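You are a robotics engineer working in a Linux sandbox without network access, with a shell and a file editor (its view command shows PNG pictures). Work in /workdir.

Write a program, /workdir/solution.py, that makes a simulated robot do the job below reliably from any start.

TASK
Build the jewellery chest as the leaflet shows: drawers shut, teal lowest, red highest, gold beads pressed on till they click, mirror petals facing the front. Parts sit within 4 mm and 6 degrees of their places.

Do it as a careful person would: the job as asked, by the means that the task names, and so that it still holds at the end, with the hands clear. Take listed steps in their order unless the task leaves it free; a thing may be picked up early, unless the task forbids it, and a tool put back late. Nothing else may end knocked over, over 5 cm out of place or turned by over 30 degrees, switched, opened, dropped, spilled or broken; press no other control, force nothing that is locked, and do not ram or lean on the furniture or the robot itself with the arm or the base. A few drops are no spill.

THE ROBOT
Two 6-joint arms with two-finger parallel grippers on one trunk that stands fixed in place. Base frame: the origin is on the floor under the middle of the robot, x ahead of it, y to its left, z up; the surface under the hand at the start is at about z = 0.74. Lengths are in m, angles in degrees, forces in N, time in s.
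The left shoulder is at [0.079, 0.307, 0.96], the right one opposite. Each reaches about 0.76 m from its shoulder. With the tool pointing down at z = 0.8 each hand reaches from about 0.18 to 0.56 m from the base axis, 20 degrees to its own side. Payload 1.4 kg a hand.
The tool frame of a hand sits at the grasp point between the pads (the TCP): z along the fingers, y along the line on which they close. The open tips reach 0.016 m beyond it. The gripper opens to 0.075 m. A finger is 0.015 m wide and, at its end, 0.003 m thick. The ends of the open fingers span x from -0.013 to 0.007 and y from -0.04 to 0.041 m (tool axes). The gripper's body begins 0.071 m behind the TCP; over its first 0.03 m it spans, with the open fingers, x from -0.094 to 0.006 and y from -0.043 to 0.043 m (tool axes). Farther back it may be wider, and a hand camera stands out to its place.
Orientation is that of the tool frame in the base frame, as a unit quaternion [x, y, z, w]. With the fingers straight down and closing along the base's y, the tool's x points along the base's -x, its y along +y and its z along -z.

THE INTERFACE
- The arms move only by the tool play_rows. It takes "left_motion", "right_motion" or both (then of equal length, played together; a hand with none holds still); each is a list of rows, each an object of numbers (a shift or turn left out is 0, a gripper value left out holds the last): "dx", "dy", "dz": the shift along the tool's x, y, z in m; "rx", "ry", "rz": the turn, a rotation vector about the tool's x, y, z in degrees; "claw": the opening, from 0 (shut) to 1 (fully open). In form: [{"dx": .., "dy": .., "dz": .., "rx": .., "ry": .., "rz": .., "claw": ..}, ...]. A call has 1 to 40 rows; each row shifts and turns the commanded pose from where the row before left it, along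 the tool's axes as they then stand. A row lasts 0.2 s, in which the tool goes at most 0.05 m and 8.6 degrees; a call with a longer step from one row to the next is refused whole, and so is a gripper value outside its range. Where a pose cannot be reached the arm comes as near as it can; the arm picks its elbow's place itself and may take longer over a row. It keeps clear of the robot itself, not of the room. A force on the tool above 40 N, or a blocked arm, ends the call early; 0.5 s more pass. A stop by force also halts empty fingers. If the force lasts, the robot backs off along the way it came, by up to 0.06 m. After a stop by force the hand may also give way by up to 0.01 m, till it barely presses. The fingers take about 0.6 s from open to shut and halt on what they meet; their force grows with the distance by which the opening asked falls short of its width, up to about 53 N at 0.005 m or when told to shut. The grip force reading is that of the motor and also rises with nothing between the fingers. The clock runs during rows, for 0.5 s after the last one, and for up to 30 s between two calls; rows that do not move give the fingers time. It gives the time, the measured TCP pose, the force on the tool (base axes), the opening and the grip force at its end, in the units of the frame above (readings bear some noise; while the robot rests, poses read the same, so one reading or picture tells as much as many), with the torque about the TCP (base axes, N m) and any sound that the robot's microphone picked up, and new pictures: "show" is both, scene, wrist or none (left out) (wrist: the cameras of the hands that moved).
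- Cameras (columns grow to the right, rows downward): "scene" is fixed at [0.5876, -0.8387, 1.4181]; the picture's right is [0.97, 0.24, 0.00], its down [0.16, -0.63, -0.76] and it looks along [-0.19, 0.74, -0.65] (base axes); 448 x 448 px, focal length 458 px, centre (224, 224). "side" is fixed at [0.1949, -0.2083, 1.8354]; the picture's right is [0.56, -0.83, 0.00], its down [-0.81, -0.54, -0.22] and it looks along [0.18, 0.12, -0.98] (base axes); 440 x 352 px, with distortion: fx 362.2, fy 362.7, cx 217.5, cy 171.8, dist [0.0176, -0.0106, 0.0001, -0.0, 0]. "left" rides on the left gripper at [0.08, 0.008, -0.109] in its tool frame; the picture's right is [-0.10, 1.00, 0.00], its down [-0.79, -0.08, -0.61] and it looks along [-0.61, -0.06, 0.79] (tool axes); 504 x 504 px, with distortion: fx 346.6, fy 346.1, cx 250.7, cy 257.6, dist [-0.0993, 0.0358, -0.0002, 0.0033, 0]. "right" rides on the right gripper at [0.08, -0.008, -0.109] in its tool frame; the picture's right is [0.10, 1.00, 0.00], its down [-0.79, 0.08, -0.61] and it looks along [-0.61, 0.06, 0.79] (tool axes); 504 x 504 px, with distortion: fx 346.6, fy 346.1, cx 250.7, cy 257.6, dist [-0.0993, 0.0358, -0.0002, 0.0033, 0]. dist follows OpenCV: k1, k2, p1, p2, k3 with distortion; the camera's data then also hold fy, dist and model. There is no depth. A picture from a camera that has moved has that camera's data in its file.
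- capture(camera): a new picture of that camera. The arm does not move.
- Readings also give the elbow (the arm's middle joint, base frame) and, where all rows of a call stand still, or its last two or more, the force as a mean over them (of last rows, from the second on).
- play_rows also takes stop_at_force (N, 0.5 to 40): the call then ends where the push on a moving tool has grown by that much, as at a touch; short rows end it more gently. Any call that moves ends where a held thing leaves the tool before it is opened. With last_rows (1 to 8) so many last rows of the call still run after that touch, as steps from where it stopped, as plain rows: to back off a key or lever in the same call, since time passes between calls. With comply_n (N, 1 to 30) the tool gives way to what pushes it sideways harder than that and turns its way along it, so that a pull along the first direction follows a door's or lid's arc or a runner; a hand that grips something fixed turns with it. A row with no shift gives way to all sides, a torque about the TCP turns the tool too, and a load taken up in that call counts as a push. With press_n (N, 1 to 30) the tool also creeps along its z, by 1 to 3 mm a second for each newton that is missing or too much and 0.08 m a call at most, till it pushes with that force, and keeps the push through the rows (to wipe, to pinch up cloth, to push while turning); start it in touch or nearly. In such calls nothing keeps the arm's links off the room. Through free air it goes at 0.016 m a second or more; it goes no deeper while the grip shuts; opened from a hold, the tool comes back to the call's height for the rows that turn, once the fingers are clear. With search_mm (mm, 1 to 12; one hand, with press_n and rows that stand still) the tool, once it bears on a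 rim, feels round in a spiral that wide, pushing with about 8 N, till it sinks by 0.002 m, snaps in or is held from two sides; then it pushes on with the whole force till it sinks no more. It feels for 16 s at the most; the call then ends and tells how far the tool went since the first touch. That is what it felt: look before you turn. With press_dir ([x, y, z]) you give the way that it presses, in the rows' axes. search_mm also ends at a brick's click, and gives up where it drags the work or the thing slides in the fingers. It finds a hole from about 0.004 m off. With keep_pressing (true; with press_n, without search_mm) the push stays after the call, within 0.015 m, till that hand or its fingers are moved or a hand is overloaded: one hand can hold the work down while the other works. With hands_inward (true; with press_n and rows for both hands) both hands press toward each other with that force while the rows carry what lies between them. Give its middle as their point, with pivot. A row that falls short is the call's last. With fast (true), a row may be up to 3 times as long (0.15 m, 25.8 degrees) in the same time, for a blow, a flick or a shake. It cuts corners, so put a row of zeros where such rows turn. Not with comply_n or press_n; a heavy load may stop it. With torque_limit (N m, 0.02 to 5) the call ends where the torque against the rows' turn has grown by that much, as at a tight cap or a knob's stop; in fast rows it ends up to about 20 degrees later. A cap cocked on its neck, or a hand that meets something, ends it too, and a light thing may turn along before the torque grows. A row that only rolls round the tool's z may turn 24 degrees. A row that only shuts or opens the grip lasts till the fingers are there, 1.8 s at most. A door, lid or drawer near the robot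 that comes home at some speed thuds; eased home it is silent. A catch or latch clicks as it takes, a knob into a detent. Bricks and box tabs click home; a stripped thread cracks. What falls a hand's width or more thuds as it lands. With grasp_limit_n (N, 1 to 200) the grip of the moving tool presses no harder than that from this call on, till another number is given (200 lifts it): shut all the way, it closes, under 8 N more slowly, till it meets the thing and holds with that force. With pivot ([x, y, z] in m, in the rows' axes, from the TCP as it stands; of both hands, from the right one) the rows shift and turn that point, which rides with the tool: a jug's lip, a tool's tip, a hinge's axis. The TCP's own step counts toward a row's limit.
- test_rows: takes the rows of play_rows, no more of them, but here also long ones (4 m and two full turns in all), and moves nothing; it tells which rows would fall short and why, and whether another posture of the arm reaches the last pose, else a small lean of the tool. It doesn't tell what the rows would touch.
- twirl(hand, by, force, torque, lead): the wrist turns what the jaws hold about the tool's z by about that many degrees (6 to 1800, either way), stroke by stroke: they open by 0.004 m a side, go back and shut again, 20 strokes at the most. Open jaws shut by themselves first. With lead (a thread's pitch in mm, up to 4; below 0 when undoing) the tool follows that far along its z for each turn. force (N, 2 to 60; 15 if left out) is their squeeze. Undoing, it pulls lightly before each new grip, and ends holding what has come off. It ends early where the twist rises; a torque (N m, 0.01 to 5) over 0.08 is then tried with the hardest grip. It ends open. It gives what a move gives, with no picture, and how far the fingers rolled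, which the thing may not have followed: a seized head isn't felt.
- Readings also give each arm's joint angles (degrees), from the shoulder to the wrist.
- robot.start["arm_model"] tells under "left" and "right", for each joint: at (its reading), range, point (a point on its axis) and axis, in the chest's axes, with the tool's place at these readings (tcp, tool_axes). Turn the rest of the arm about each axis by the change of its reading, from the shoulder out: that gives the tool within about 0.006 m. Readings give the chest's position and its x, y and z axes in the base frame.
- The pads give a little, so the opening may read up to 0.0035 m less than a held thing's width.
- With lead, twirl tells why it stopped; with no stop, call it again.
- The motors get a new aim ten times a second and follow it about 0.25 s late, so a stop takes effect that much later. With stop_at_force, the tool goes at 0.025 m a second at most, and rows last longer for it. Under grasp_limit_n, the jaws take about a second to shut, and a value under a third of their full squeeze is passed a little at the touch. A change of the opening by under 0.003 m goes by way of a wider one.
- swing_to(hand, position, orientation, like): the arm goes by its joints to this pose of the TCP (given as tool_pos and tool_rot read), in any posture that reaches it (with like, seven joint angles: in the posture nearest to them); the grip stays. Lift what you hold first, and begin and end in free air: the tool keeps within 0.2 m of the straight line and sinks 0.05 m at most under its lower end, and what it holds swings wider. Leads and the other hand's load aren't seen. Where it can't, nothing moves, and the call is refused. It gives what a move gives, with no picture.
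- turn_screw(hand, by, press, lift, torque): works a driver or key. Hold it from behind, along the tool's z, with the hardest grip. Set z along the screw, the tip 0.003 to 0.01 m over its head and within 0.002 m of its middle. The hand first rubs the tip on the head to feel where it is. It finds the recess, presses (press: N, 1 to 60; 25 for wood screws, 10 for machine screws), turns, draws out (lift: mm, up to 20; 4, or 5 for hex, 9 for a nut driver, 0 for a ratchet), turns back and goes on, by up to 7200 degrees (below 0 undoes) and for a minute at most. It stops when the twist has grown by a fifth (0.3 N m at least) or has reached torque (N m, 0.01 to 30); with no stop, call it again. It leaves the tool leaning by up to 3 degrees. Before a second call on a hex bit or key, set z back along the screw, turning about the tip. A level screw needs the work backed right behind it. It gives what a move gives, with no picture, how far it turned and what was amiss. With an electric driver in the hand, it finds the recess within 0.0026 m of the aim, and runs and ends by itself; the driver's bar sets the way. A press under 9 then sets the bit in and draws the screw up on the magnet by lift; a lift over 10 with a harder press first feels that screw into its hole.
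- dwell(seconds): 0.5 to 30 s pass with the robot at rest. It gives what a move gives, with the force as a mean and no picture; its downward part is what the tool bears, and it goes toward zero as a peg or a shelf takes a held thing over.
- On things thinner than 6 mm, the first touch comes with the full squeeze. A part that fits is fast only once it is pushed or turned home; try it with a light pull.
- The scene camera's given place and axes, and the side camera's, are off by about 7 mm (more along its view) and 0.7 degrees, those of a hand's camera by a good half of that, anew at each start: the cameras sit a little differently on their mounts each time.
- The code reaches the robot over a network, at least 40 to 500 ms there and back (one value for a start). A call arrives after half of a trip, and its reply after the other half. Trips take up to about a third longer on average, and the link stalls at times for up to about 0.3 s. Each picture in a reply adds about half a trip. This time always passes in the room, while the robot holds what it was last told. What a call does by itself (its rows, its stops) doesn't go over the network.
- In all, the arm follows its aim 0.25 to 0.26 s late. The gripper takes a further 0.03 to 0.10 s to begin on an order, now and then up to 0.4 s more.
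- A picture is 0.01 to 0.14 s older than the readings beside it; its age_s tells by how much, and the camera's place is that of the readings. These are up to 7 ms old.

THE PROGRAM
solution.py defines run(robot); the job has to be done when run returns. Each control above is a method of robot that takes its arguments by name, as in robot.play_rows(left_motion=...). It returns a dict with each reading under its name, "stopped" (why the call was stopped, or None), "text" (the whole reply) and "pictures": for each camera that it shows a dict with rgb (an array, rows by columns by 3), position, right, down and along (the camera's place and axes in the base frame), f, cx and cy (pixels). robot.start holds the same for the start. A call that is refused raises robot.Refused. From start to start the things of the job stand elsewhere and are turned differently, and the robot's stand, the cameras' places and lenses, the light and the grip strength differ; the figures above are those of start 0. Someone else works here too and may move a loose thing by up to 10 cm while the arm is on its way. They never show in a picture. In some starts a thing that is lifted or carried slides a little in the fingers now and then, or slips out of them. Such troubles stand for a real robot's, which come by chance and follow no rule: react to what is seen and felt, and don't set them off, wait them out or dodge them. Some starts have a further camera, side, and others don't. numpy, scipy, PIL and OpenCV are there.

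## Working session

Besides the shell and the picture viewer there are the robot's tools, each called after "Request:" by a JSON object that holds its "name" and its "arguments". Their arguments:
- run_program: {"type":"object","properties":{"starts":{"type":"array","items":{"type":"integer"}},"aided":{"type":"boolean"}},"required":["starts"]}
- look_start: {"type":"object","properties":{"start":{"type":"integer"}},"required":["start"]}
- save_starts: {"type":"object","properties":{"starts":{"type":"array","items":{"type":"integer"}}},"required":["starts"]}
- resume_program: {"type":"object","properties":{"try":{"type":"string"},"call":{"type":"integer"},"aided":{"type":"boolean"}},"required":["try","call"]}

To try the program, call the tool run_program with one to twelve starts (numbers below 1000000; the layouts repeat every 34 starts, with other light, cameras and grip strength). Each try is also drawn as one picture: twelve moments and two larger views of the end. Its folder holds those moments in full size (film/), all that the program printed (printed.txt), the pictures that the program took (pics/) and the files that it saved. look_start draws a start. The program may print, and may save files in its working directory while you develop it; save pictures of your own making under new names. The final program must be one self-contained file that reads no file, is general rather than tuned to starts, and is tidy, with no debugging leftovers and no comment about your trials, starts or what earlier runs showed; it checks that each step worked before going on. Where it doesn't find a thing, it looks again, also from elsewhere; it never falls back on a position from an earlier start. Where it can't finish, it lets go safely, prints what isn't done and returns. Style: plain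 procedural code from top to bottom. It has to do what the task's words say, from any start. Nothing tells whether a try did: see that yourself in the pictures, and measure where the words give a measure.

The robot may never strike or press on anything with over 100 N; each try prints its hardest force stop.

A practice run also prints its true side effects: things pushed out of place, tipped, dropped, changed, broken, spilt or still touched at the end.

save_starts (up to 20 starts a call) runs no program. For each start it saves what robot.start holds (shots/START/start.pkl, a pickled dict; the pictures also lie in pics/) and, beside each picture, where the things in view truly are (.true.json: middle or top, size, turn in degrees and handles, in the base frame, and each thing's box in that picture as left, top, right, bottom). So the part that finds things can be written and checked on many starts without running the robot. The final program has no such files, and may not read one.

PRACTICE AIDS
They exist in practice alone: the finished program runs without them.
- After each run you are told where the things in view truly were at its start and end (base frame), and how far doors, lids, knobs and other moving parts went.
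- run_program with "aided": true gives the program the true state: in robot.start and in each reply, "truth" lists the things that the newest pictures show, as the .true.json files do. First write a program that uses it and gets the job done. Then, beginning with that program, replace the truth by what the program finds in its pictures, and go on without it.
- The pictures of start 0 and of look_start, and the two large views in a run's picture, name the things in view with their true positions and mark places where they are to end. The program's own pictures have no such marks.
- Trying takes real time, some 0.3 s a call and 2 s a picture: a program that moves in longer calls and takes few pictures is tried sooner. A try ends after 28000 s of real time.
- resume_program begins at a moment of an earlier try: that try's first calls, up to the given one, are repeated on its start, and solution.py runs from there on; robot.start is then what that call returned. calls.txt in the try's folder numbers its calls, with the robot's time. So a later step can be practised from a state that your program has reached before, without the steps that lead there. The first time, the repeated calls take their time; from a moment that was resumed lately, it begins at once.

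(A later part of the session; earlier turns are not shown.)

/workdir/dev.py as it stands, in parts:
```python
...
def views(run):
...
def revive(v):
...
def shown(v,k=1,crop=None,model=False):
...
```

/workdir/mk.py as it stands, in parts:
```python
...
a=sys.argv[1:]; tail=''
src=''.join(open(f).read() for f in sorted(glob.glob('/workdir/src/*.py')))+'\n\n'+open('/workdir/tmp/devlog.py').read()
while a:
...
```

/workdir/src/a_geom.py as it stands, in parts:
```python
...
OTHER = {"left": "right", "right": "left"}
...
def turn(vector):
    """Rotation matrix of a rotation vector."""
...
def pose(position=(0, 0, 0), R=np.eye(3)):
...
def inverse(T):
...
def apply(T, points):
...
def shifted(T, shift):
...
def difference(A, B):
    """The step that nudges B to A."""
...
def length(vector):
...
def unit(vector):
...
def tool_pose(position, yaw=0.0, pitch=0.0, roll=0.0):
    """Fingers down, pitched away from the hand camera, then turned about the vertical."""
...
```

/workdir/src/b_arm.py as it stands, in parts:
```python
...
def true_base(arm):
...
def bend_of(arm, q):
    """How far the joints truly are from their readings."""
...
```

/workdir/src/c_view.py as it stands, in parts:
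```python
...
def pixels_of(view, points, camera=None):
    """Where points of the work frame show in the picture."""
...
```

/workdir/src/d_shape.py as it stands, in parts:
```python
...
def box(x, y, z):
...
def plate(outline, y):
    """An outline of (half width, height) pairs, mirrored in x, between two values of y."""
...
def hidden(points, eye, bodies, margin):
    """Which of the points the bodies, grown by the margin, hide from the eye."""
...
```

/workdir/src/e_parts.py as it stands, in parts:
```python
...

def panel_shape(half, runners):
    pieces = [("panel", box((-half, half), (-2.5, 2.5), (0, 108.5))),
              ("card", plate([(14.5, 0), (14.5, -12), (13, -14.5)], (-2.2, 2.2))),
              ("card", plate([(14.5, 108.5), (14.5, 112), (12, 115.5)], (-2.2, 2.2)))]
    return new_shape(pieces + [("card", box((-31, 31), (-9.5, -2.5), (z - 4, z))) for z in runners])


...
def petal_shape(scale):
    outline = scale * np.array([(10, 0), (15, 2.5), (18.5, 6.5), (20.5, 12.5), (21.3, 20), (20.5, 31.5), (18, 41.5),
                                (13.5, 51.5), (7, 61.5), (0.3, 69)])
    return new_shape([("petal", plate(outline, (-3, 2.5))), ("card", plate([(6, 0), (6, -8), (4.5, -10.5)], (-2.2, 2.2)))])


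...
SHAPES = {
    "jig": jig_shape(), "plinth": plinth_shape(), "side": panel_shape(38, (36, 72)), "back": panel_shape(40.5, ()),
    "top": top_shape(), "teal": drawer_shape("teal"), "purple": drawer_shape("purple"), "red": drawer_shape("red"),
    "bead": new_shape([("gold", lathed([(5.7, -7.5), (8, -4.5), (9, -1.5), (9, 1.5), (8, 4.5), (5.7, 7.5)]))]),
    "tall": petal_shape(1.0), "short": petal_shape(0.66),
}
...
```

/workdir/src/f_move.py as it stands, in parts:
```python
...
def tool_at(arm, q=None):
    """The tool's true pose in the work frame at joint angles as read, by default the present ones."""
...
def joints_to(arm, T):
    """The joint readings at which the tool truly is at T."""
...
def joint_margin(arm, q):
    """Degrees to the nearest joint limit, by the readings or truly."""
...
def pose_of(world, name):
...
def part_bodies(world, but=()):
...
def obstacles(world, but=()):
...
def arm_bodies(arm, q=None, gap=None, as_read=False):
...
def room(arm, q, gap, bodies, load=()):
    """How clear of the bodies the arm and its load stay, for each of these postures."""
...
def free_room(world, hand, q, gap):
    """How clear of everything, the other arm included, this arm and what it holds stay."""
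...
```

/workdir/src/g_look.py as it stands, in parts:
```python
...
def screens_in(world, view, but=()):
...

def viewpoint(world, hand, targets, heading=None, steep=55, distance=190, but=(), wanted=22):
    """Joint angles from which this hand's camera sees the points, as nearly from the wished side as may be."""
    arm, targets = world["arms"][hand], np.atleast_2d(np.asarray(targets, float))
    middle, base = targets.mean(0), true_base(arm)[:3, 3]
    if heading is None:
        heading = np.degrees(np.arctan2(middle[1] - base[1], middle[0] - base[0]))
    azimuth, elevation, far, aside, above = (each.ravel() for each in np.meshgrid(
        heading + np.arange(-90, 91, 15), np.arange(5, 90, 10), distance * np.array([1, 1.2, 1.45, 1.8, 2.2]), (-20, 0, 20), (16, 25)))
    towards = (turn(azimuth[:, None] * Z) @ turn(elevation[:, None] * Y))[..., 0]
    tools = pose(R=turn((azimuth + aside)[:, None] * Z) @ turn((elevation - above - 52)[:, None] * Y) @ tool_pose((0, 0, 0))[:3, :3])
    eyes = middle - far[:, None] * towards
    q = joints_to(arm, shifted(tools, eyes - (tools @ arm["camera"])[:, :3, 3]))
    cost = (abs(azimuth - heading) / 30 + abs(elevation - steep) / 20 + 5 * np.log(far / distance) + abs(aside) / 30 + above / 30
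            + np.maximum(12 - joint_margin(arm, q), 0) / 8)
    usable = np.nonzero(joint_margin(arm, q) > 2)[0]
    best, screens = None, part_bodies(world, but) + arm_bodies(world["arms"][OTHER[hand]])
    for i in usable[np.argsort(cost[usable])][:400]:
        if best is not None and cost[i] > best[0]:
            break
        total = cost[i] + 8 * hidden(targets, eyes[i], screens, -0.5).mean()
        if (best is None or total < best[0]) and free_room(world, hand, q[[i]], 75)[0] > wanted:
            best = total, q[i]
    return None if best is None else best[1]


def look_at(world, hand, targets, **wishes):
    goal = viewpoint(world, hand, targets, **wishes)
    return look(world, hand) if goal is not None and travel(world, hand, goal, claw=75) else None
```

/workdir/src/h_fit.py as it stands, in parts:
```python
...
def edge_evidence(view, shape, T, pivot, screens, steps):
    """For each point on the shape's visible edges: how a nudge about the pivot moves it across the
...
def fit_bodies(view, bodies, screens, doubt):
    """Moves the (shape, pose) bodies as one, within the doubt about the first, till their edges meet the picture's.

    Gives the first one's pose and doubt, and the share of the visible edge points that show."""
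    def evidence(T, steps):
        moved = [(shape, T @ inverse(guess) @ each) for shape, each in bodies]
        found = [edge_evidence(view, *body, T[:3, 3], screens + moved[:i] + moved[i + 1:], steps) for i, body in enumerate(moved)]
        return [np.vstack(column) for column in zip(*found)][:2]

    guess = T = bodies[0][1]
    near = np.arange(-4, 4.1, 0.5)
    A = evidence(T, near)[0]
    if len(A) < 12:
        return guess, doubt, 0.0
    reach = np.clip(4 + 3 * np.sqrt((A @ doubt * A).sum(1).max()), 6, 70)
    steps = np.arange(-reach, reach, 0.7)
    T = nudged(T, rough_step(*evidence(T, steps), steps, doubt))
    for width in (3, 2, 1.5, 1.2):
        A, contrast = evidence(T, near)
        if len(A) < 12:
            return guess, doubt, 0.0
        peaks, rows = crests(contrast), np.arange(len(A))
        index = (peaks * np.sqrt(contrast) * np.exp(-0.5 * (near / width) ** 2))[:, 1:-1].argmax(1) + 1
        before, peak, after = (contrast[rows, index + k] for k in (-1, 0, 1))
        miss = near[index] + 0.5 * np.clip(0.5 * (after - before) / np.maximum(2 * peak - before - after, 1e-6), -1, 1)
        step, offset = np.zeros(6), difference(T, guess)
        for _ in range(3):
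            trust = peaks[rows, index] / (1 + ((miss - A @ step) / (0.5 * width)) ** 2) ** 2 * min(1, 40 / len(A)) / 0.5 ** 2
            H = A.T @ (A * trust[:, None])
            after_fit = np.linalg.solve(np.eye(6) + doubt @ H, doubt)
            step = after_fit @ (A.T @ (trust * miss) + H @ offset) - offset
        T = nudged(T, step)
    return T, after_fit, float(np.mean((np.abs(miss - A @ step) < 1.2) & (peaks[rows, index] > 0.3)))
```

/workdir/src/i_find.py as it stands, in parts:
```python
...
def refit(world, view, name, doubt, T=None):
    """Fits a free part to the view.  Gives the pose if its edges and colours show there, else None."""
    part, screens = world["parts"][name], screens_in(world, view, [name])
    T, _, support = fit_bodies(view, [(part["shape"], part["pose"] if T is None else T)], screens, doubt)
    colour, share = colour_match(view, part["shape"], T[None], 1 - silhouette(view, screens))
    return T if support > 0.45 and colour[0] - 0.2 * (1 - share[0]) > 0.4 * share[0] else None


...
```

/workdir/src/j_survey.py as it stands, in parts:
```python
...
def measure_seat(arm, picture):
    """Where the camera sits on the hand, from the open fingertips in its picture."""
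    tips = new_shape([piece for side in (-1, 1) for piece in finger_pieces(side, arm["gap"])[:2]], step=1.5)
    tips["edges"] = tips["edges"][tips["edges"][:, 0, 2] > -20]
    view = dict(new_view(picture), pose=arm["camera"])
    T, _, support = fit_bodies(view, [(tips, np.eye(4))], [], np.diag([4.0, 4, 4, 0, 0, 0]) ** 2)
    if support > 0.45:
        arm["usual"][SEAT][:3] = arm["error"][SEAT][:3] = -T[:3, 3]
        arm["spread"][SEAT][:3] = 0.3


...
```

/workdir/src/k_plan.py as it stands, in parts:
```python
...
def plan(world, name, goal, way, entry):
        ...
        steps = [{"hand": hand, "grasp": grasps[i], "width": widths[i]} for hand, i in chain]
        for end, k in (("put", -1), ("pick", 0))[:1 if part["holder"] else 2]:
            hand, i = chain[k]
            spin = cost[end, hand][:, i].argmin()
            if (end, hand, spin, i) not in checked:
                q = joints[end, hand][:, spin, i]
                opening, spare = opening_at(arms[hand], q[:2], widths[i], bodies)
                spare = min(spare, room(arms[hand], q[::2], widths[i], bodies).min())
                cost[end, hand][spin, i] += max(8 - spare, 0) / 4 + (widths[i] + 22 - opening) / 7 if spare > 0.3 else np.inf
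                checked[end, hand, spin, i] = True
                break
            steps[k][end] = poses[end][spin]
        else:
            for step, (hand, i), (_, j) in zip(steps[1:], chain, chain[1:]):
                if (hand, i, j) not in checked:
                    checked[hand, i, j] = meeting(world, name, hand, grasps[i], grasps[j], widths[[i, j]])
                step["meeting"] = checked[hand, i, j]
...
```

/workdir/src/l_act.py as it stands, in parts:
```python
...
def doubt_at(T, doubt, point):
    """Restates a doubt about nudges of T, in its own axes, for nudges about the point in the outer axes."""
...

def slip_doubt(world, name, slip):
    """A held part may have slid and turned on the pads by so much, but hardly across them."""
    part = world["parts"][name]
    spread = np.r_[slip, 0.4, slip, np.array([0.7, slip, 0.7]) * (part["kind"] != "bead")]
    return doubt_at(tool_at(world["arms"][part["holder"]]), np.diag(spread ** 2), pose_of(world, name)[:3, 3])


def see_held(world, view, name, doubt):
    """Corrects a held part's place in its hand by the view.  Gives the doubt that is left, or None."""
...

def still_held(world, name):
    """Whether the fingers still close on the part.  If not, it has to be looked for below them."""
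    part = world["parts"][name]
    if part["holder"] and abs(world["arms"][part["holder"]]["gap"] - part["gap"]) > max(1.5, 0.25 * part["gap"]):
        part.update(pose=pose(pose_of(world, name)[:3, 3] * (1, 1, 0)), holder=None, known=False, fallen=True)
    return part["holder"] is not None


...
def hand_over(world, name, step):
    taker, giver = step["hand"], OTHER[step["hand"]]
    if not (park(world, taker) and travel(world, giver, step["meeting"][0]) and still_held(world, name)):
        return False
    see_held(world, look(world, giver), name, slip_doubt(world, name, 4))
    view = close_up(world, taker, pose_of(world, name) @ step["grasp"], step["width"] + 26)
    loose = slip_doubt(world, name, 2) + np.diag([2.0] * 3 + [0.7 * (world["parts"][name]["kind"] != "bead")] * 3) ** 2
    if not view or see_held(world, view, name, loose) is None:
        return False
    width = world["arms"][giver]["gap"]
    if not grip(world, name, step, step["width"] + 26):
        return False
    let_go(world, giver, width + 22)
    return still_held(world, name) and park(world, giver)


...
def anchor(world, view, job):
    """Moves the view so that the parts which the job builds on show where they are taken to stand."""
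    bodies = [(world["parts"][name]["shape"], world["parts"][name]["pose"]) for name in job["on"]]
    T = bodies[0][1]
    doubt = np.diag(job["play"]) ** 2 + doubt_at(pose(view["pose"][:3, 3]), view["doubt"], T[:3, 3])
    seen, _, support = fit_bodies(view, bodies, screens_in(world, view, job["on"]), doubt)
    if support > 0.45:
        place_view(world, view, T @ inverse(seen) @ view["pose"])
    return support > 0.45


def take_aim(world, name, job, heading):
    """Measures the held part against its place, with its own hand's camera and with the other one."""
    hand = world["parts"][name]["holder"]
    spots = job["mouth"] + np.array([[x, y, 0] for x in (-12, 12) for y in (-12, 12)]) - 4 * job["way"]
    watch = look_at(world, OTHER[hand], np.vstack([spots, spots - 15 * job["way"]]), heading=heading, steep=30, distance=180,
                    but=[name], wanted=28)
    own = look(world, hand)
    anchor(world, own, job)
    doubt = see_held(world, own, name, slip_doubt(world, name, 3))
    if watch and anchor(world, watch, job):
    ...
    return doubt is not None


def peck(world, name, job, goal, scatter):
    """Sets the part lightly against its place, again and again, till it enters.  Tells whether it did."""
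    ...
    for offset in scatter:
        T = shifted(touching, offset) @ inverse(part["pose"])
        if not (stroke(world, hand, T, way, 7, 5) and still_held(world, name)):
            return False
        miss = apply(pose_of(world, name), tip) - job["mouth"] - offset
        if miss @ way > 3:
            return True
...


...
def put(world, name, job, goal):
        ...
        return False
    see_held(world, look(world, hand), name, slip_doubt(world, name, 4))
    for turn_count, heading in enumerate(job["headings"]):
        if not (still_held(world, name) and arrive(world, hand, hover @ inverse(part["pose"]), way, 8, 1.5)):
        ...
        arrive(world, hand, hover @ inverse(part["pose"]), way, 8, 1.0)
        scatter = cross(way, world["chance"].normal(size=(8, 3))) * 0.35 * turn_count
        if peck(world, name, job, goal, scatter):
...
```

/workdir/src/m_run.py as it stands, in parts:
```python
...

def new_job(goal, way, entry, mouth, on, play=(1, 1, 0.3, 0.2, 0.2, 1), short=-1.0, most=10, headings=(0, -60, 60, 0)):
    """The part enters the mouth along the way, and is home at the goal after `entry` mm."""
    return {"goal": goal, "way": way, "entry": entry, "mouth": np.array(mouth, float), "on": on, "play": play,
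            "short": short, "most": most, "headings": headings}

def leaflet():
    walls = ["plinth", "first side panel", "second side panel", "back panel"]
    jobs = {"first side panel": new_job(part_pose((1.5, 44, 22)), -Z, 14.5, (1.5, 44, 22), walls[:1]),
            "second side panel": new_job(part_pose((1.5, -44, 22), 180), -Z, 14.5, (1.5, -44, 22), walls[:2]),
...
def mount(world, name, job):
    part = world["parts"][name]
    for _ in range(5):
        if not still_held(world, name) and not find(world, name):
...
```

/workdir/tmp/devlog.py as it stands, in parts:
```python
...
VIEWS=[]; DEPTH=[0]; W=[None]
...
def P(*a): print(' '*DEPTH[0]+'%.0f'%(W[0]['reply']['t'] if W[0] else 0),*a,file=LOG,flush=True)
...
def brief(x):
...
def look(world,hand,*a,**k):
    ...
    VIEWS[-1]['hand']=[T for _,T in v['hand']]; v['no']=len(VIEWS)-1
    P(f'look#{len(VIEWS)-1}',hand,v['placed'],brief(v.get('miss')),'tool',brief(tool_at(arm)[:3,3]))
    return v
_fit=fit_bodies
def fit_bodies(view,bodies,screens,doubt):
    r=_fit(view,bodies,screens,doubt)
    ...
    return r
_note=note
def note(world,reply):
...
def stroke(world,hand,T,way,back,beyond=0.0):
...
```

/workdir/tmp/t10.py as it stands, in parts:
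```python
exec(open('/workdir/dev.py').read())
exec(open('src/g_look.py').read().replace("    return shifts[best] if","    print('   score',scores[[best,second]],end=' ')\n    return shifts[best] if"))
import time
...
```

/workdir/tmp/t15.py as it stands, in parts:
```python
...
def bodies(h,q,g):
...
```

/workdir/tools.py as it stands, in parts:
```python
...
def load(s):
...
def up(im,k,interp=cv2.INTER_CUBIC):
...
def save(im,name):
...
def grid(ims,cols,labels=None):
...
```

View /workdir/tmp/a.png

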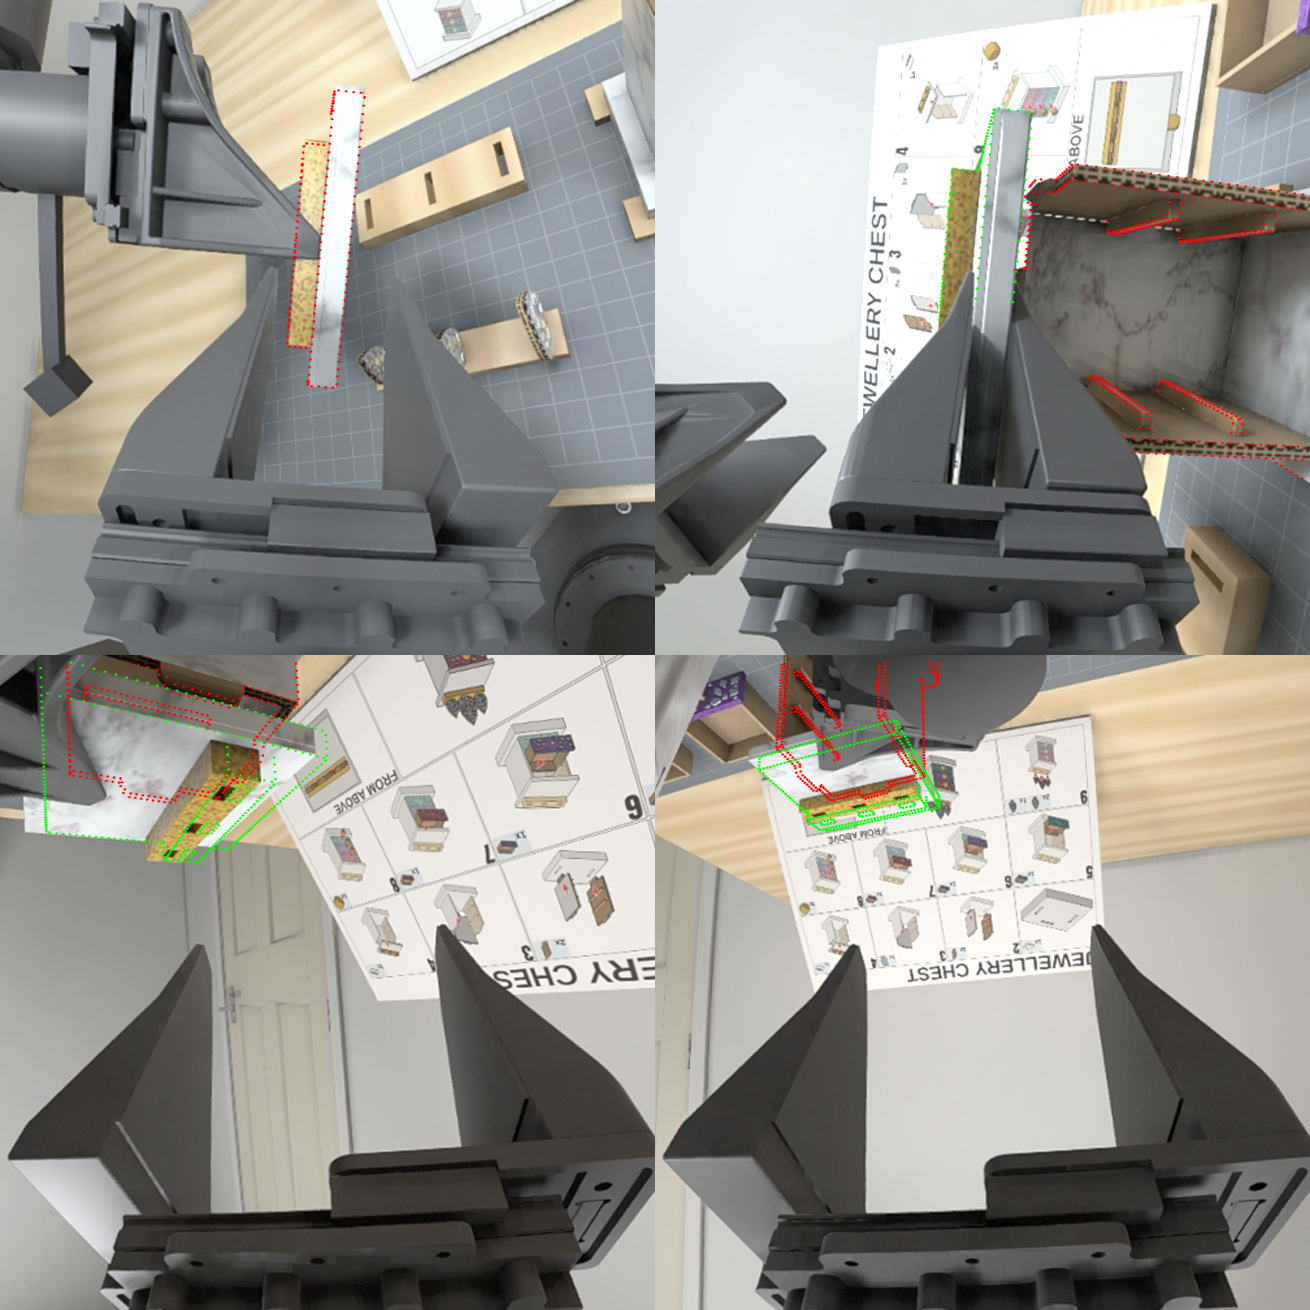

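```bash
cd /workdir; python - <<'E'
exec(open('/workdir/dev.py').read())
V=views('019'); U=views('018')
g=lambda im:(255*(im/255.)**.6).astype(np.uint8)
print(U[3]['pose'][:3,3])
save(grid([up(g(V[4]['rgb'][100:220,270:390]),5),up(g(U[3]['rgb'][:300,100:400]),2)],2),'a.png')
E
```

```text
[-225.38    5.79   58.2 ]
```

View /workdir/tmp/a.png

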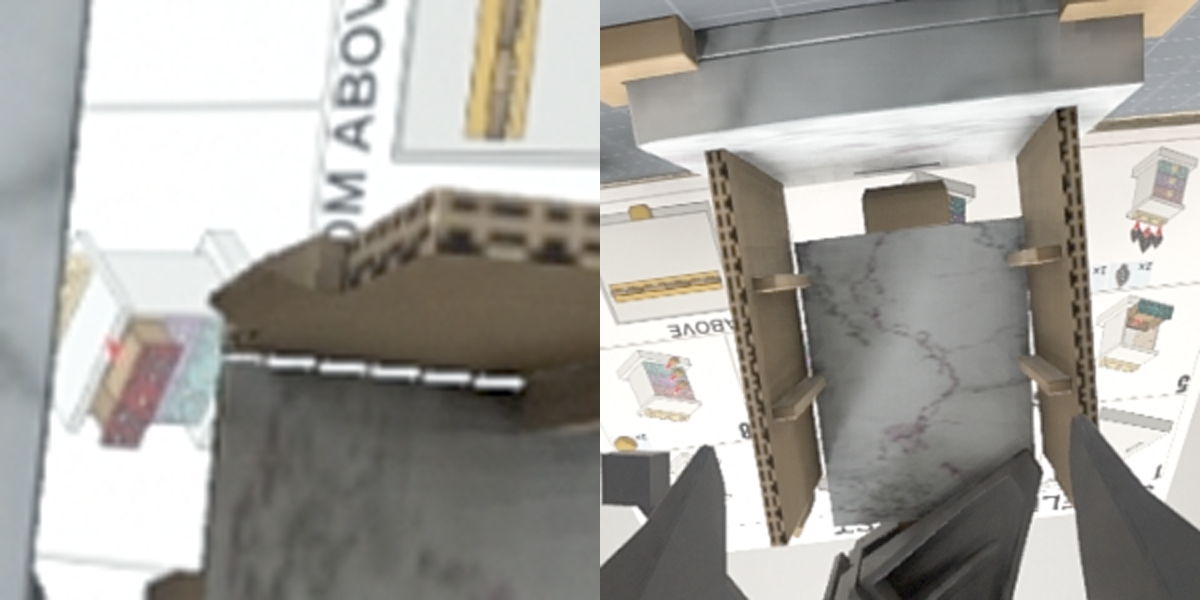

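```bash
cd /workdir; python - <<'E'
exec(open('/workdir/dev.py').read())
V=views('017'); ims=[]
for i,y in ((13,44),(20,-44)):
    v=V[i]; print(v['pose'][:3,3]); p=pixels_of(v,np.array([0,y,34.])).astype(int)
    ims.append(cv2.rotate(up((255*(v['rgb'][p[1]-35:p[1]+35,p[0]-35:p[0]+35]/255.)**.6).astype(np.uint8),7),cv2.ROTATE_180))
save(grid(ims,2),'a.png')
E
```

```text
[-298.13  130.92  117.71]
[-220.32  179.01  120.26]
```

View /workdir/tmp/a.png

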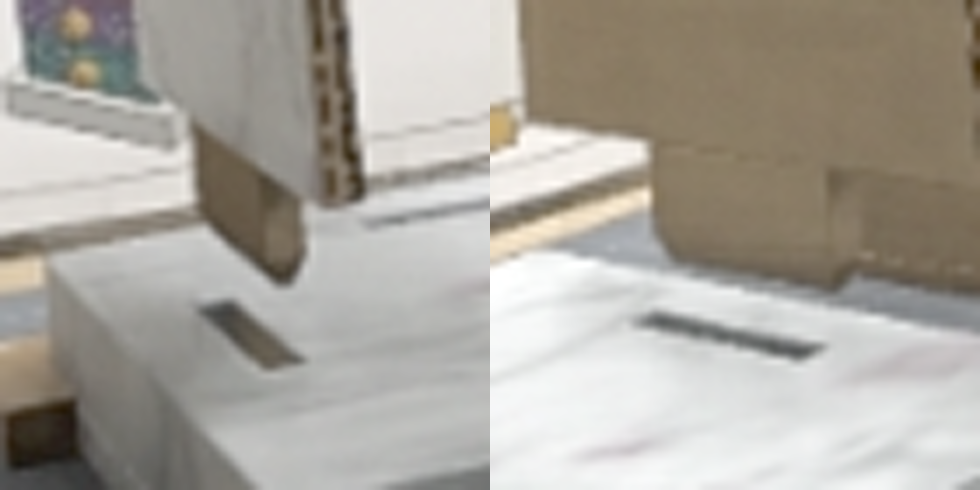

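```bash
cd /workdir; python - <<'E'
p='src/e_parts.py'; s=open(p).read()
s=s.replace('''def panel_shape(half, runners):
    pieces = [("panel", box((-half, half), (-2.5, 2.5), (0, 108.5))),
              ("card", plate([(14.5, 0), (14.5, -12), (13, -14.5)], (-2.2, 2.2))),
              ("card", plate([(14.5, 108.5), (14.5, 112), (12, 115.5)], (-2.2, 2.2)))]
''','''def tab(half, root, tip):
    """A tab that tapers on all sides towards its tip."""
    return "card", np.vstack([box((-half, half), (-2.2, 2.2), (root, tip + 3 * np.sign(root - tip))),
                              box((1.7 - half, half - 1.7), (-0.5, 0.5), (tip,))])


def panel_shape(half, runners):
    pieces = [("panel", box((-half, half), (-2.5, 2.5), (0, 108.5))), tab(14.5, 0, -15), tab(14.5, 108.5, 115.5)]
''')
s=s.replace('''("card", plate([(6, 0), (6, -8), (4.5, -10.5)], (-2.2, 2.2)))''','''tab(6, 0, -10.5)''')
open(p,'w').write(s)

p='src/h_fit.py'; s=open(p).read()
i=s.index("def fit_bodies("); j=s.index("    guess = T = bodies")
s=s[:i]+'''def fit_bodies(sights, bodies, doubt):
    """Moves the (shape, pose) bodies as one, within the doubt about the first, till their edges meet the pictures'.

    sights are (view, screening bodies) pairs.  Gives the first body's pose, and the share of the edges that show there."""
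    def evidence(T, steps):
        moved = [(shape, T @ inverse(guess) @ each) for shape, each in bodies]
        found = [edge_evidence(view, *body, T[:3, 3], screens + moved[:i] + moved[i + 1:], steps)
                 for view, screens in sights for i, body in enumerate(moved)]
        return [np.vstack(column) for column in zip(*found)][:2]

'''+s[j:]
s=s.replace("return guess, doubt, 0.0","return guess, 0.0").replace("return T, after_fit, float(","return T, float(")
s=s.replace("min(1, 40 / len(A))","min(1, 20 * len(sights) / len(A))")
s=s.replace('''            after_fit = np.linalg.solve(np.eye(6) + doubt @ H, doubt)
            step = after_fit @ (A.T @ (trust * miss) + H @ offset) - offset''','''            step = np.linalg.solve(np.eye(6) + doubt @ H, doubt @ (A.T @ (trust * miss) + H @ offset)) - offset''')
open(p,'w').write(s)
p='src/i_find.py'; s=open(p).read()
s=s.replace('''T, _, support = fit_bodies(view, [(part["shape"], part["pose"] if T is None else T)], screens, doubt)''','''T, support = fit_bodies([(view, screens)], [(part["shape"], part["pose"] if T is None else T)], doubt)''')
open(p,'w').write(s)
p='src/j_survey.py'; s=open(p).read()
s=s.replace("T, _, support = fit_bodies(view, [(tips, np.eye(4))], [], ","T, support = fit_bodies([(view, [])], [(tips, np.eye(4))], ")
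open(p,'w').write(s)

p='src/g_look.py'; s=open(p).read()
i=s.index("def viewpoint("); j=s.index("def look_at(")
s=s[:i]+'''def viewpoint(world, hand, targets, heading=None, steep=55, distance=190, but=(), wanted=22, athwart=np.zeros(3)):
    """Joint angles from which this hand's camera sees the points, as nearly as wished, looking athwart a direction."""
    arm, targets = world["arms"][hand], np.atleast_2d(np.asarray(targets, float))
    middle, base = targets.mean(0), true_base(arm)[:3, 3]
    natural = np.degrees(np.arctan2(middle[1] - base[1], middle[0] - base[0]))
    azimuth, elevation, far, aside, above = world["chance"].uniform((-110, 0, 0, -25, 0), (110, 88, 0.8, 25, 26), (6000, 5)).T
    azimuth, towards = natural + azimuth, (turn((natural + azimuth)[:, None] * Z) @ turn(elevation[:, None] * Y))[..., 0]
    tools = pose(R=turn((azimuth + aside)[:, None] * Z) @ turn((elevation - above - 52)[:, None] * Y) @ tool_pose((0, 0, 0))[:3, :3])
    eyes = middle - distance * np.exp(far)[:, None] * towards
    tools = shifted(tools, eyes - (tools @ arm["camera"])[:, :3, 3])
    q, seen = joints_to(arm, tools), apply(inverse(tools @ arm["camera"]), targets)
    across, down = np.moveaxis(seen[..., :2] / seen[..., 2:], -1, 0)
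    in_view = (np.abs(across) < np.where(down < -0.13, 0.68, 0.24)) & (down > -0.68) & (down < 0.4)
    cost = (abs(azimuth - (natural if heading is None else heading)) / 40 + abs(elevation - steep) / 25 + 4 * far + abs(above - 14) / 30
            + 4 * (towards @ athwart) ** 2 + 8 * (1 - in_view.mean(1)) + np.maximum(12 - joint_margin(arm, q), 0) / 8)
    usable = np.nonzero(joint_margin(arm, q) > 2)[0]
    best, screens = (np.inf, None), part_bodies(world, but) + arm_bodies(world["arms"][OTHER[hand]])
    for i in usable[np.argsort(cost[usable])][:400]:
        if cost[i] > best[0]:
            break
        total = cost[i] + 8 * (in_view[i] & hidden(targets, eyes[i], screens, -0.5)).mean()
        if total < best[0] and free_room(world, hand, q[[i]], 75)[0] > wanted:
            best = total, q[i]
    return best[1]


'''+s[j:]
open(p,'w').write(s)

p='src/l_act.py'; s=open(p).read()
i=s.index("def slip_doubt("); j=s.index("def still_held(")
s=s[:i]+'''def see_held(world, views, name, slip, astray=0.4):
    """Corrects a held part's place in its hand by the views.  Tells whether it showed in them.

    It may have slid and turned on the pads by `slip`, and the hand itself may be `astray` by so many mm."""
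    part = world["parts"][name]
    tool, T, turns = tool_at(world["arms"][part["holder"]]), pose_of(world, name), part["kind"] != "bead"
    spread = np.hypot((slip, 0, slip, 0.5, slip, 0.5), np.repeat((astray, astray / 3), 3)) * np.repeat((1, turns), 3)
    T, support = fit_bodies([(view, screens_in(world, view, [name])) for view in views], [(part["shape"], T)],
                            doubt_at(tool, np.diag(spread ** 2), T[:3, 3]))
    if support > 0.5:
        part["pose"] = inverse(tool) @ T
    return support > 0.5


'''+s[j:]
s=s.replace("see_held(world, look(world, giver), name, slip_doubt(world, name, 4))","see_held(world, [look(world, giver)], name, 3)")
s=s.replace('''    loose = slip_doubt(world, name, 2) + np.diag([2.0] * 3 + [0.7 * (world["parts"][name]["kind"] != "bead")] * 3) ** 2
    if not view or see_held(world, view, name, loose) is None:''','''    if not (view and see_held(world, [view], name, 1.5, astray=2.5)):''')
s=s.replace('''seen, _, support = fit_bodies(view, bodies, screens_in(world, view, job["on"]), doubt)''','''seen, support = fit_bodies([(view, screens_in(world, view, job["on"]))], bodies, doubt)''')
i=s.index("def take_aim("); j=s.index("def peck(")
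s=s[:i]+'''def take_aim(world, name, job):
    """Measures the held part against its place, with its own hand's camera and with the other one."""
    hand, targets = world["parts"][name]["holder"], []
    for names in ([name], job["on"]):
        edges = np.vstack([apply(pose_of(world, each), world["parts"][each]["shape"]["edges"][:, 0]) for each in names])
        near = np.exp(-length(edges - job["mouth"]) / 25)
        targets += list(world["chance"].choice(edges, 25, p=near / near.sum()))
    eye = (tool_at(world["arms"][hand]) @ world["arms"][hand]["camera"])[:3, 3]
    watch = look_at(world, OTHER[hand], targets, steep=35, distance=180, but=[name] + job["on"], wanted=28, athwart=unit(job["mouth"] - eye))
    views = [view for view in (look(world, hand), watch) if view and (anchor(world, view, job) or view["placed"])]
    return len(views) > 0 and see_held(world, views, name, 3, astray=0.7)


'''+s[j:]
s=s.replace("stroke(world, hand, T, way, 7, 5)","stroke(world, hand, T, way, 6, 8)").replace("if miss @ way > 3:","if miss @ way > 4:")
s=s.replace('''    see_held(world, look(world, hand), name, slip_doubt(world, name, 4))
    for turn_count, heading in enumerate(job["headings"]):''','''    see_held(world, [look(world, hand)], name, 3)
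    for spread in (0.3, 0.8, 1.3):''').replace("take_aim(world, name, job, heading)","take_aim(world, name, job)")
s=s.replace('''size=(8, 3))) * 0.35 * turn_count''','''size=(5, 3))) * np.linspace(0, 2 * spread, 5)[:, None]''')
open(p,'w').write(s)
p='src/m_run.py'; s=open(p).read()
s=s.replace(", headings=(0, -60, 60, 0))",")").replace(''', "headings": headings}''',"}").replace("-Z, 14.5,","-Z, 15,").replace("for _ in range(5):","for _ in range(TRIES):").replace("def new_job(","TRIES = 5\n\n\ndef new_job(")
open(p,'w').write(s)

p='tmp/devlog.py'; s=open(p).read()
i=s.index("def fit_bodies("); j=s.index("_note=note")
s=s[:i]+'''def fit_bodies(sights,bodies,doubt):
    r=_fit(sights,bodies,doubt); kind=lambda sh:([k for k,s in SHAPES.items() if s is sh]+['?'])[0]
    P('fit',*[v.get('no') for v,_ in sights],kind(bodies[0][0]),brief(difference(r[0],bodies[0][1])),'%.2f'%r[1])
    for view,_ in sights:
        if 'no' in view: VIEWS[view['no']].setdefault('fits',[]).append((view['pose'],[(kind(sh),r[0]@inverse(bodies[0][1])@T) for sh,T in bodies]))
    return r
'''+s[j:]
s=s.replace("P(f'look#{len(VIEWS)-1}',hand,v['placed'],brief(v.get('miss')),'tool',brief(tool_at(arm)[:3,3]))","P(f'look#{len(VIEWS)-1}',hand[0],'' if v['placed'] else 'UNPLACED',brief(v.get('miss')))")
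s+="TRIES=1\n"
open(p,'w').write(s)
E
cat > lg <<'E'
#!/bin/bash
# lg RUN [from-pattern] : compact log (free strokes hidden)
f=$(ls /workdir/runs/$1*/log.txt | head -1)
awk -v p="${2:-.}" '$0~p{on=1} on' $f | grep -v 'stroke . \[[^t]*$' | grep -v '> grip\|> let_go' | cut -c1-${W:-130} | head -${3:-70}
E
chmod +x lg; python mk.py --from 018 top --stop purple
```

```text
/workdir/runs/018_start0 289.7 [['139', '289.7', 's', 'play_rows']]
```

Request:
{"name": "resume_program", "arguments": {"try": "018_start0", "call": 139}}

```text
start 0: the program ran to its end; ended at 424 s after 61 calls; force stops 0; side effects: chest top is still touched; picture: runs/020_start0/film.png
truly, at the start (base frame, m): chest side panel middle [0.53, -0.018, 0.816], turned 0.0 degrees; chest side panel middle [0.53, 0.04, 0.816], turned 0.0 degrees; chest back panel middle [0.53, 0.101, 0.816], turned 0.0 degrees; marble chest top middle [0.409, 0.253, 0.759], turned -28.0 degrees; teal chest drawer middle [0.403, -0.315, 0.765], turned -90.0 degrees; purple chest drawer middle [0.533, -0.315, 0.765], turned -90.0 degrees; red chest drawer middle [0.533, -0.445, 0.765], turned -90.0 degrees; tall crest petal middle [0.391, -0.016, 0.791], turned 0.0 degrees; short crest petal middle [0.39, 0.042, 0.779], turned 0.0 degrees; short crest petal middle [0.39, 0.1, 0.779], turned 0.0 degrees; gold drawer bead middle [0.395, -0.415, 0.755], turned -90.0 degrees; gold drawer bead middle [0.389, -0.456, 0.755], turned -72.0 degrees; gold drawer bead middle [0.395, -0.515, 0.755], turned -90.0 degrees; grey project board middle [0.455, -0.15, 0.753], turned -90.0 degrees; marble chest plinth middle [0.503, -0.15, 0.759], turned -90.0 degrees
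truly, at the end (base frame, m): chest side panel middle [0.506, -0.109, 0.82], turned 0.0 degrees; chest side panel middle [0.505, -0.19, 0.82], turned 180.0 degrees; chest back panel middle [0.541, -0.149, 0.82], turned 90.0 degrees; marble chest top middle [0.318, -0.397, 1.078], turned 158.0 degrees; teal chest drawer middle [0.403, -0.315, 0.765], turned -90.0 degrees; purple chest drawer middle [0.533, -0.315, 0.765], turned -90.0 degrees; red chest drawer middle [0.533, -0.445, 0.765], turned -90.0 degrees; tall crest petal middle [0.391, -0.016, 0.791], turned 0.0 degrees; short crest petal middle [0.39, 0.042, 0.779], turned 0.0 degrees; short crest petal middle [0.39, 0.1, 0.779], turned 0.0 degrees; gold drawer bead middle [0.395, -0.415, 0.755], turned -90.0 degrees; gold drawer bead middle [0.389, -0.456, 0.755], turned -72.0 degrees; gold drawer bead middle [0.395, -0.515, 0.755], turned -90.0 degrees
Not done: top
```

```bash
cd /workdir; ./lg 020 . 100
```

```text
290 ===== top
290 > find top
 302 look#0 l  [-0.5 0 0.7 -0.1 0.2 0.1]
 302 fit 0 top [-0.4 0 0 -0.2 -0.2 0.1] 0.91
302 plan top 1.4s [('left', 18, 0, 28, 0.0, -0.0, -1.0, 18), ('right', -36, 1, 6, 0.9, -0.5, 0.0, 11)]
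302 > pick top
 310 look#1 l  [0.1 -1.1 0.8 0.1 0 -0.2]
 310 fit 1 top [-0.1 0 0.6 -0.3 0.2 0.1] 0.88
  314 claw left 0.00 -> 16.90
316 > hand_over top
 320 look#2 l  [1.5 0.6 0.8 0.1 0 0]
 320 fit 2 top [0.4 1.2 0.3 0.1 -0.2 0] 0.88
 330 look#3 r  [-0.8 2.6 3 -0.2 0.1 0.1]
 330 fit 3 top [-0.3 1.7 -1.7 -0.2 0.3 -0.4] 0.93
  334 claw right 0.00 -> 9.50
  336 claw left 38.90 -> 38.90
342 > put top T[0 0 130.5 0 0 0]
 350 look#4 r  [1.3 -3.2 0.2 0.2 0 0.1]
 350 fit 4 top [-0.5 -0.9 -0.1 0.4 0.2 -0.4] 0.72
 352 > take_aim top
  358 look#5 l  [-1.3 2.1 0.1 0 -0.4 0.3]
  358 look#6 r  [1.1 -2.2 0.6 0.1 0.1 0]
  358 fit 6 plinth [0.8 0.7 -0.2 -0.1 0 -0.4] 0.90
  358 fit 5 plinth [0.3 0.1 0 0.1 -0.1 0] 0.93
  358 fit 6 5 top [-0.7 0.2 -0.2 0 -0.7 -0.2] 0.85
 361 > peck top T[0 0 130.5 0 0 0] arr
  363 stroke r [0.1 2.8 1.9 2.4 -2.3 -0.1]  tip [0.3 2.9 3.3]
  365 stroke r [-1.5 0.8 1.4 2.3 -2.3 0.1]  tip [-1.3 1 2.7]
  367 stroke r [-0.6 1.6 1.8 2.7 -2.8 -0.3]  tip [-0.3 1.7 3.5]
  369 stroke r [0.1 -0.1 1.8 2.5 -2.7 -0.2]  tip [0.4 0 3.4]
  371 stroke r [0.3 -0.2 1.5 2.3 -2.4 -0.6]  tip [0.5 -0.3 3]
 371 < peck False 
 374 > take_aim top
  379 look#7 l UNPLACED None
  379 look#8 r  [0.9 -2.3 0.3 0.1 0.1 0.1]
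  379 fit 8 plinth [0.8 0.7 -0.1 -0.1 0 -0.6] 0.90
  379 fit 7 plinth [-0.6 -0.9 0.2 0 -0.1 -0.1] 0.66
  379 fit 8 7 top [0 0.1 0 -0.2 -0.3 -0.4] 0.89
 384 > peck top T[0 0 130.5 0 0 0] arr
  386 stroke r [0.4 0.9 1.6 2.2 -2.4 -0.2]  tip [0.6 1 3]
  388 stroke r [0.5 0.8 1.6 2.5 -2.6 -0.3]  tip [0.8 0.9 3.1]
  390 stroke r [-0.1 1.5 1.5 2.2 -2.3 -0.3]  tip [0.2 1.5 2.9]
  392 stroke r [-0.3 -1.1 -1.2 1 -1.3 -0.1]  tip [-0.1 -1.1 -0.4]
  394 stroke r [0.7 0 1.1 2.4 -2.6 -0.3]  tip [0.9 0 2.5]
 394 < peck False 
 397 > take_aim top
  400 look#9 l  [-2.1 2 -0.9 -0.1 -0.5 0.3]
  400 look#10 r  [0.7 -1.3 0.9 0.1 0.3 0]
  400 fit 10 plinth [1.2 0.6 -0.2 -0.1 0.1 -0.5] 0.87
  400 fit 9 plinth [1.1 0.2 0 0.1 0 -0.3] 0.64
  400 fit 10 9 top [0.1 -0.2 0 0.1 0 0.4] 0.88
 404 > peck top T[0 0 130.5 0 0 0] arr
  406 stroke r [0.8 1.6 2.2 2.8 -2.8 -0.5]  tip [1.1 1.6 3.8]
  408 stroke r [1 -0.5 2.1 2.3 -2.2 -0.4]  tip [1.2 -0.5 3.4]
  410 stroke r [0.1 1.5 2.2 2.4 -2.2 -0.4]  tip [0.3 1.4 3.4]
  412 stroke r [-0.2 0.7 1.9 2.7 -2.7 -0.5]  tip [0 0.7 3.4]
  414 stroke r [-0.4 -2.3 -1.9 1.6 -1.6 -0.7]  tip [-0.2 -2.5 -1.1]
 414 < peck False 
414 < put False cpu 9.9
```

```bash
cd /workdir; python - <<'E'
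exec(open('/workdir/dev.py').read())
V=views('020'); w,v=revive(V[8]); a=w['arms']['right']; T=tool_at(a); print(a['q'],a['aim'],a['bias'],bend_of(a,a['q']))
for d in (8,16,23): print(joints_to(a,shifted(T,-d*Z)),[round(room(a,joints_to(a,shifted(T,-d*Z))[None],10,b)[0]) for b in (obstacles(w,['top']),arm_bodies(w['arms']['left']))])
save(grid([shown(V[i],1.2) for i in (5,7,9,8)],2),'a.png')
E
python -c "
import pickle;s=pickle.load(open('/workdir/shots/0/start.pkl','rb'));print(s['arm_model']['right']['range'],s['arm_model']['right']['at'])"
```

```text
[ 44.58  47.51  33.03 -80.17 -73.27 -87.6 ] [ 44.4   47.3   32.99 -79.99 -73.12 -87.47] [-0.39 -0.48  0.62 -0.12  0.56 -0.53] [ 0.09  1.01  0.    2.96 -1.38  1.2 ]
[ 44.6   49.21  32.65 -81.47 -73.29 -87.59] [-1, 30]
[ 44.62  50.91  32.17 -82.69 -73.31 -87.59] [0, 30]
[ 44.64  52.41  31.71 -83.72 -73.33 -87.58] [0, 30]
[[-148.0, 173.0], [-88.0, 118.0], [0.0, 0.0], [2.0, 175.0], [-88.0, 88.0], [2.0, 178.0], [-118.0, 118.0]] [9.83, 4.69, 0.0, 101.97, 73.02, 89.66, 9.8]
```

View /workdir/tmp/a.png

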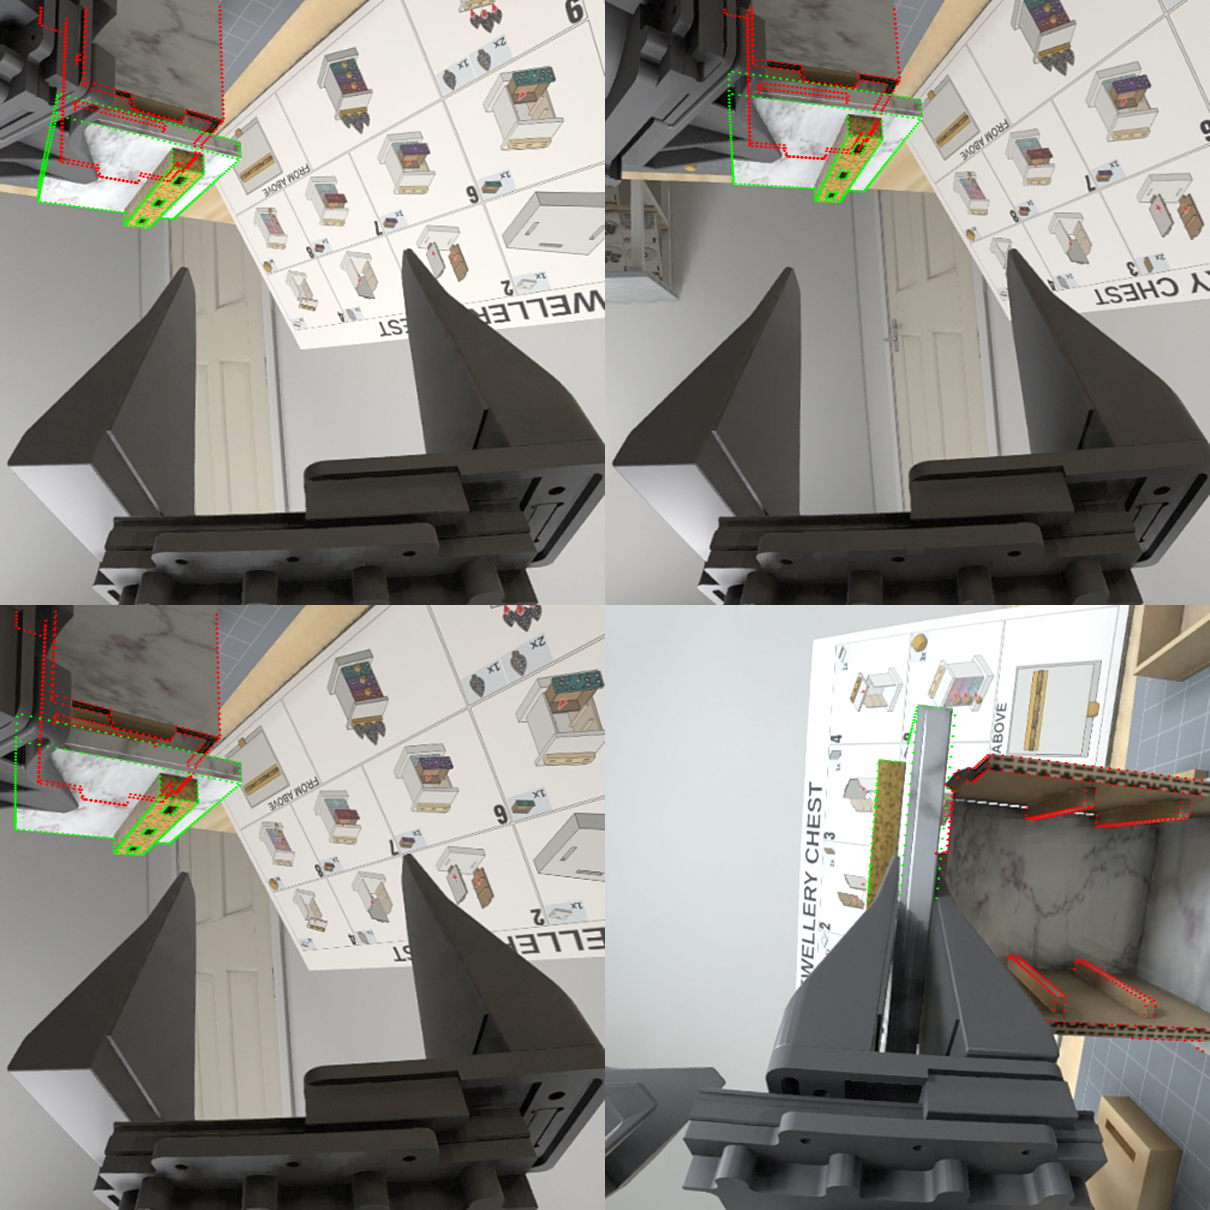

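```bash
cd /workdir; python - <<'E'
p='src/k_plan.py'; s=open(p).read()
s=s.replace("cost[end, hand][spin, i] += max(8 - spare, 0) / 4 + (widths[i] + 22 - opening) / 7 if spare > 0.3 else np.inf","cost[end, hand][spin, i] += max(7 - spare, 0) ** 2 / 2 + (widths[i] + 22 - opening) / 7 if spare > 1.5 else np.inf")
open(p,'w').write(s)
E
python mk.py --from 018 top --stop purple
```

```text
/workdir/runs/018_start0 289.7 [['139', '289.7', 's', 'play_rows']]
```

Request:
{"name": "resume_program", "arguments": {"try": "018_start0", "call": 139}}

```text
start 0: the program ran to its end; ended at 566 s after 105 calls; force stops 0; side effects: none; picture: runs/021_start0/film.png
truly, at the start (base frame, m): chest side panel middle [0.53, -0.018, 0.816], turned 0.0 degrees; chest side panel middle [0.53, 0.04, 0.816], turned 0.0 degrees; chest back panel middle [0.53, 0.101, 0.816], turned 0.0 degrees; marble chest top middle [0.409, 0.253, 0.759], turned -28.0 degrees; teal chest drawer middle [0.403, -0.315, 0.765], turned -90.0 degrees; purple chest drawer middle [0.533, -0.315, 0.765], turned -90.0 degrees; red chest drawer middle [0.533, -0.445, 0.765], turned -90.0 degrees; tall crest petal middle [0.391, -0.016, 0.791], turned 0.0 degrees; short crest petal middle [0.39, 0.042, 0.779], turned 0.0 degrees; short crest petal middle [0.39, 0.1, 0.779], turned 0.0 degrees; gold drawer bead middle [0.395, -0.415, 0.755], turned -90.0 degrees; gold drawer bead middle [0.389, -0.456, 0.755], turned -72.0 degrees; gold drawer bead middle [0.395, -0.515, 0.755], turned -90.0 degrees; grey project board middle [0.455, -0.15, 0.753], turned -90.0 degrees; marble chest plinth middle [0.503, -0.15, 0.759], turned -90.0 degrees
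truly, at the end (base frame, m): chest side panel middle [0.505, -0.109, 0.82], turned 0.0 degrees; chest side panel middle [0.505, -0.19, 0.82], turned 180.0 degrees; chest back panel middle [0.54, -0.149, 0.82], turned 90.0 degrees; marble chest top middle [0.506, -0.15, 0.889], turned -90.0 degrees; teal chest drawer middle [0.468, -0.151, 0.787], turned -90.0 degrees; purple chest drawer middle [0.533, -0.315, 0.765], turned -90.0 degrees; red chest drawer middle [0.533, -0.445, 0.765], turned -90.0 degrees; tall crest petal middle [0.391, -0.016, 0.791], turned 0.0 degrees; short crest petal middle [0.39, 0.042, 0.779], turned 0.0 degrees; short crest petal middle [0.39, 0.1, 0.779], turned 0.0 degrees; gold drawer bead middle [0.395, -0.415, 0.755], turned -90.0 degrees; gold drawer bead middle [0.389, -0.456, 0.755], turned -72.0 degrees; gold drawer bead middle [0.395, -0.515, 0.755], turned -90.0 degrees
Not done: purple drawer
```

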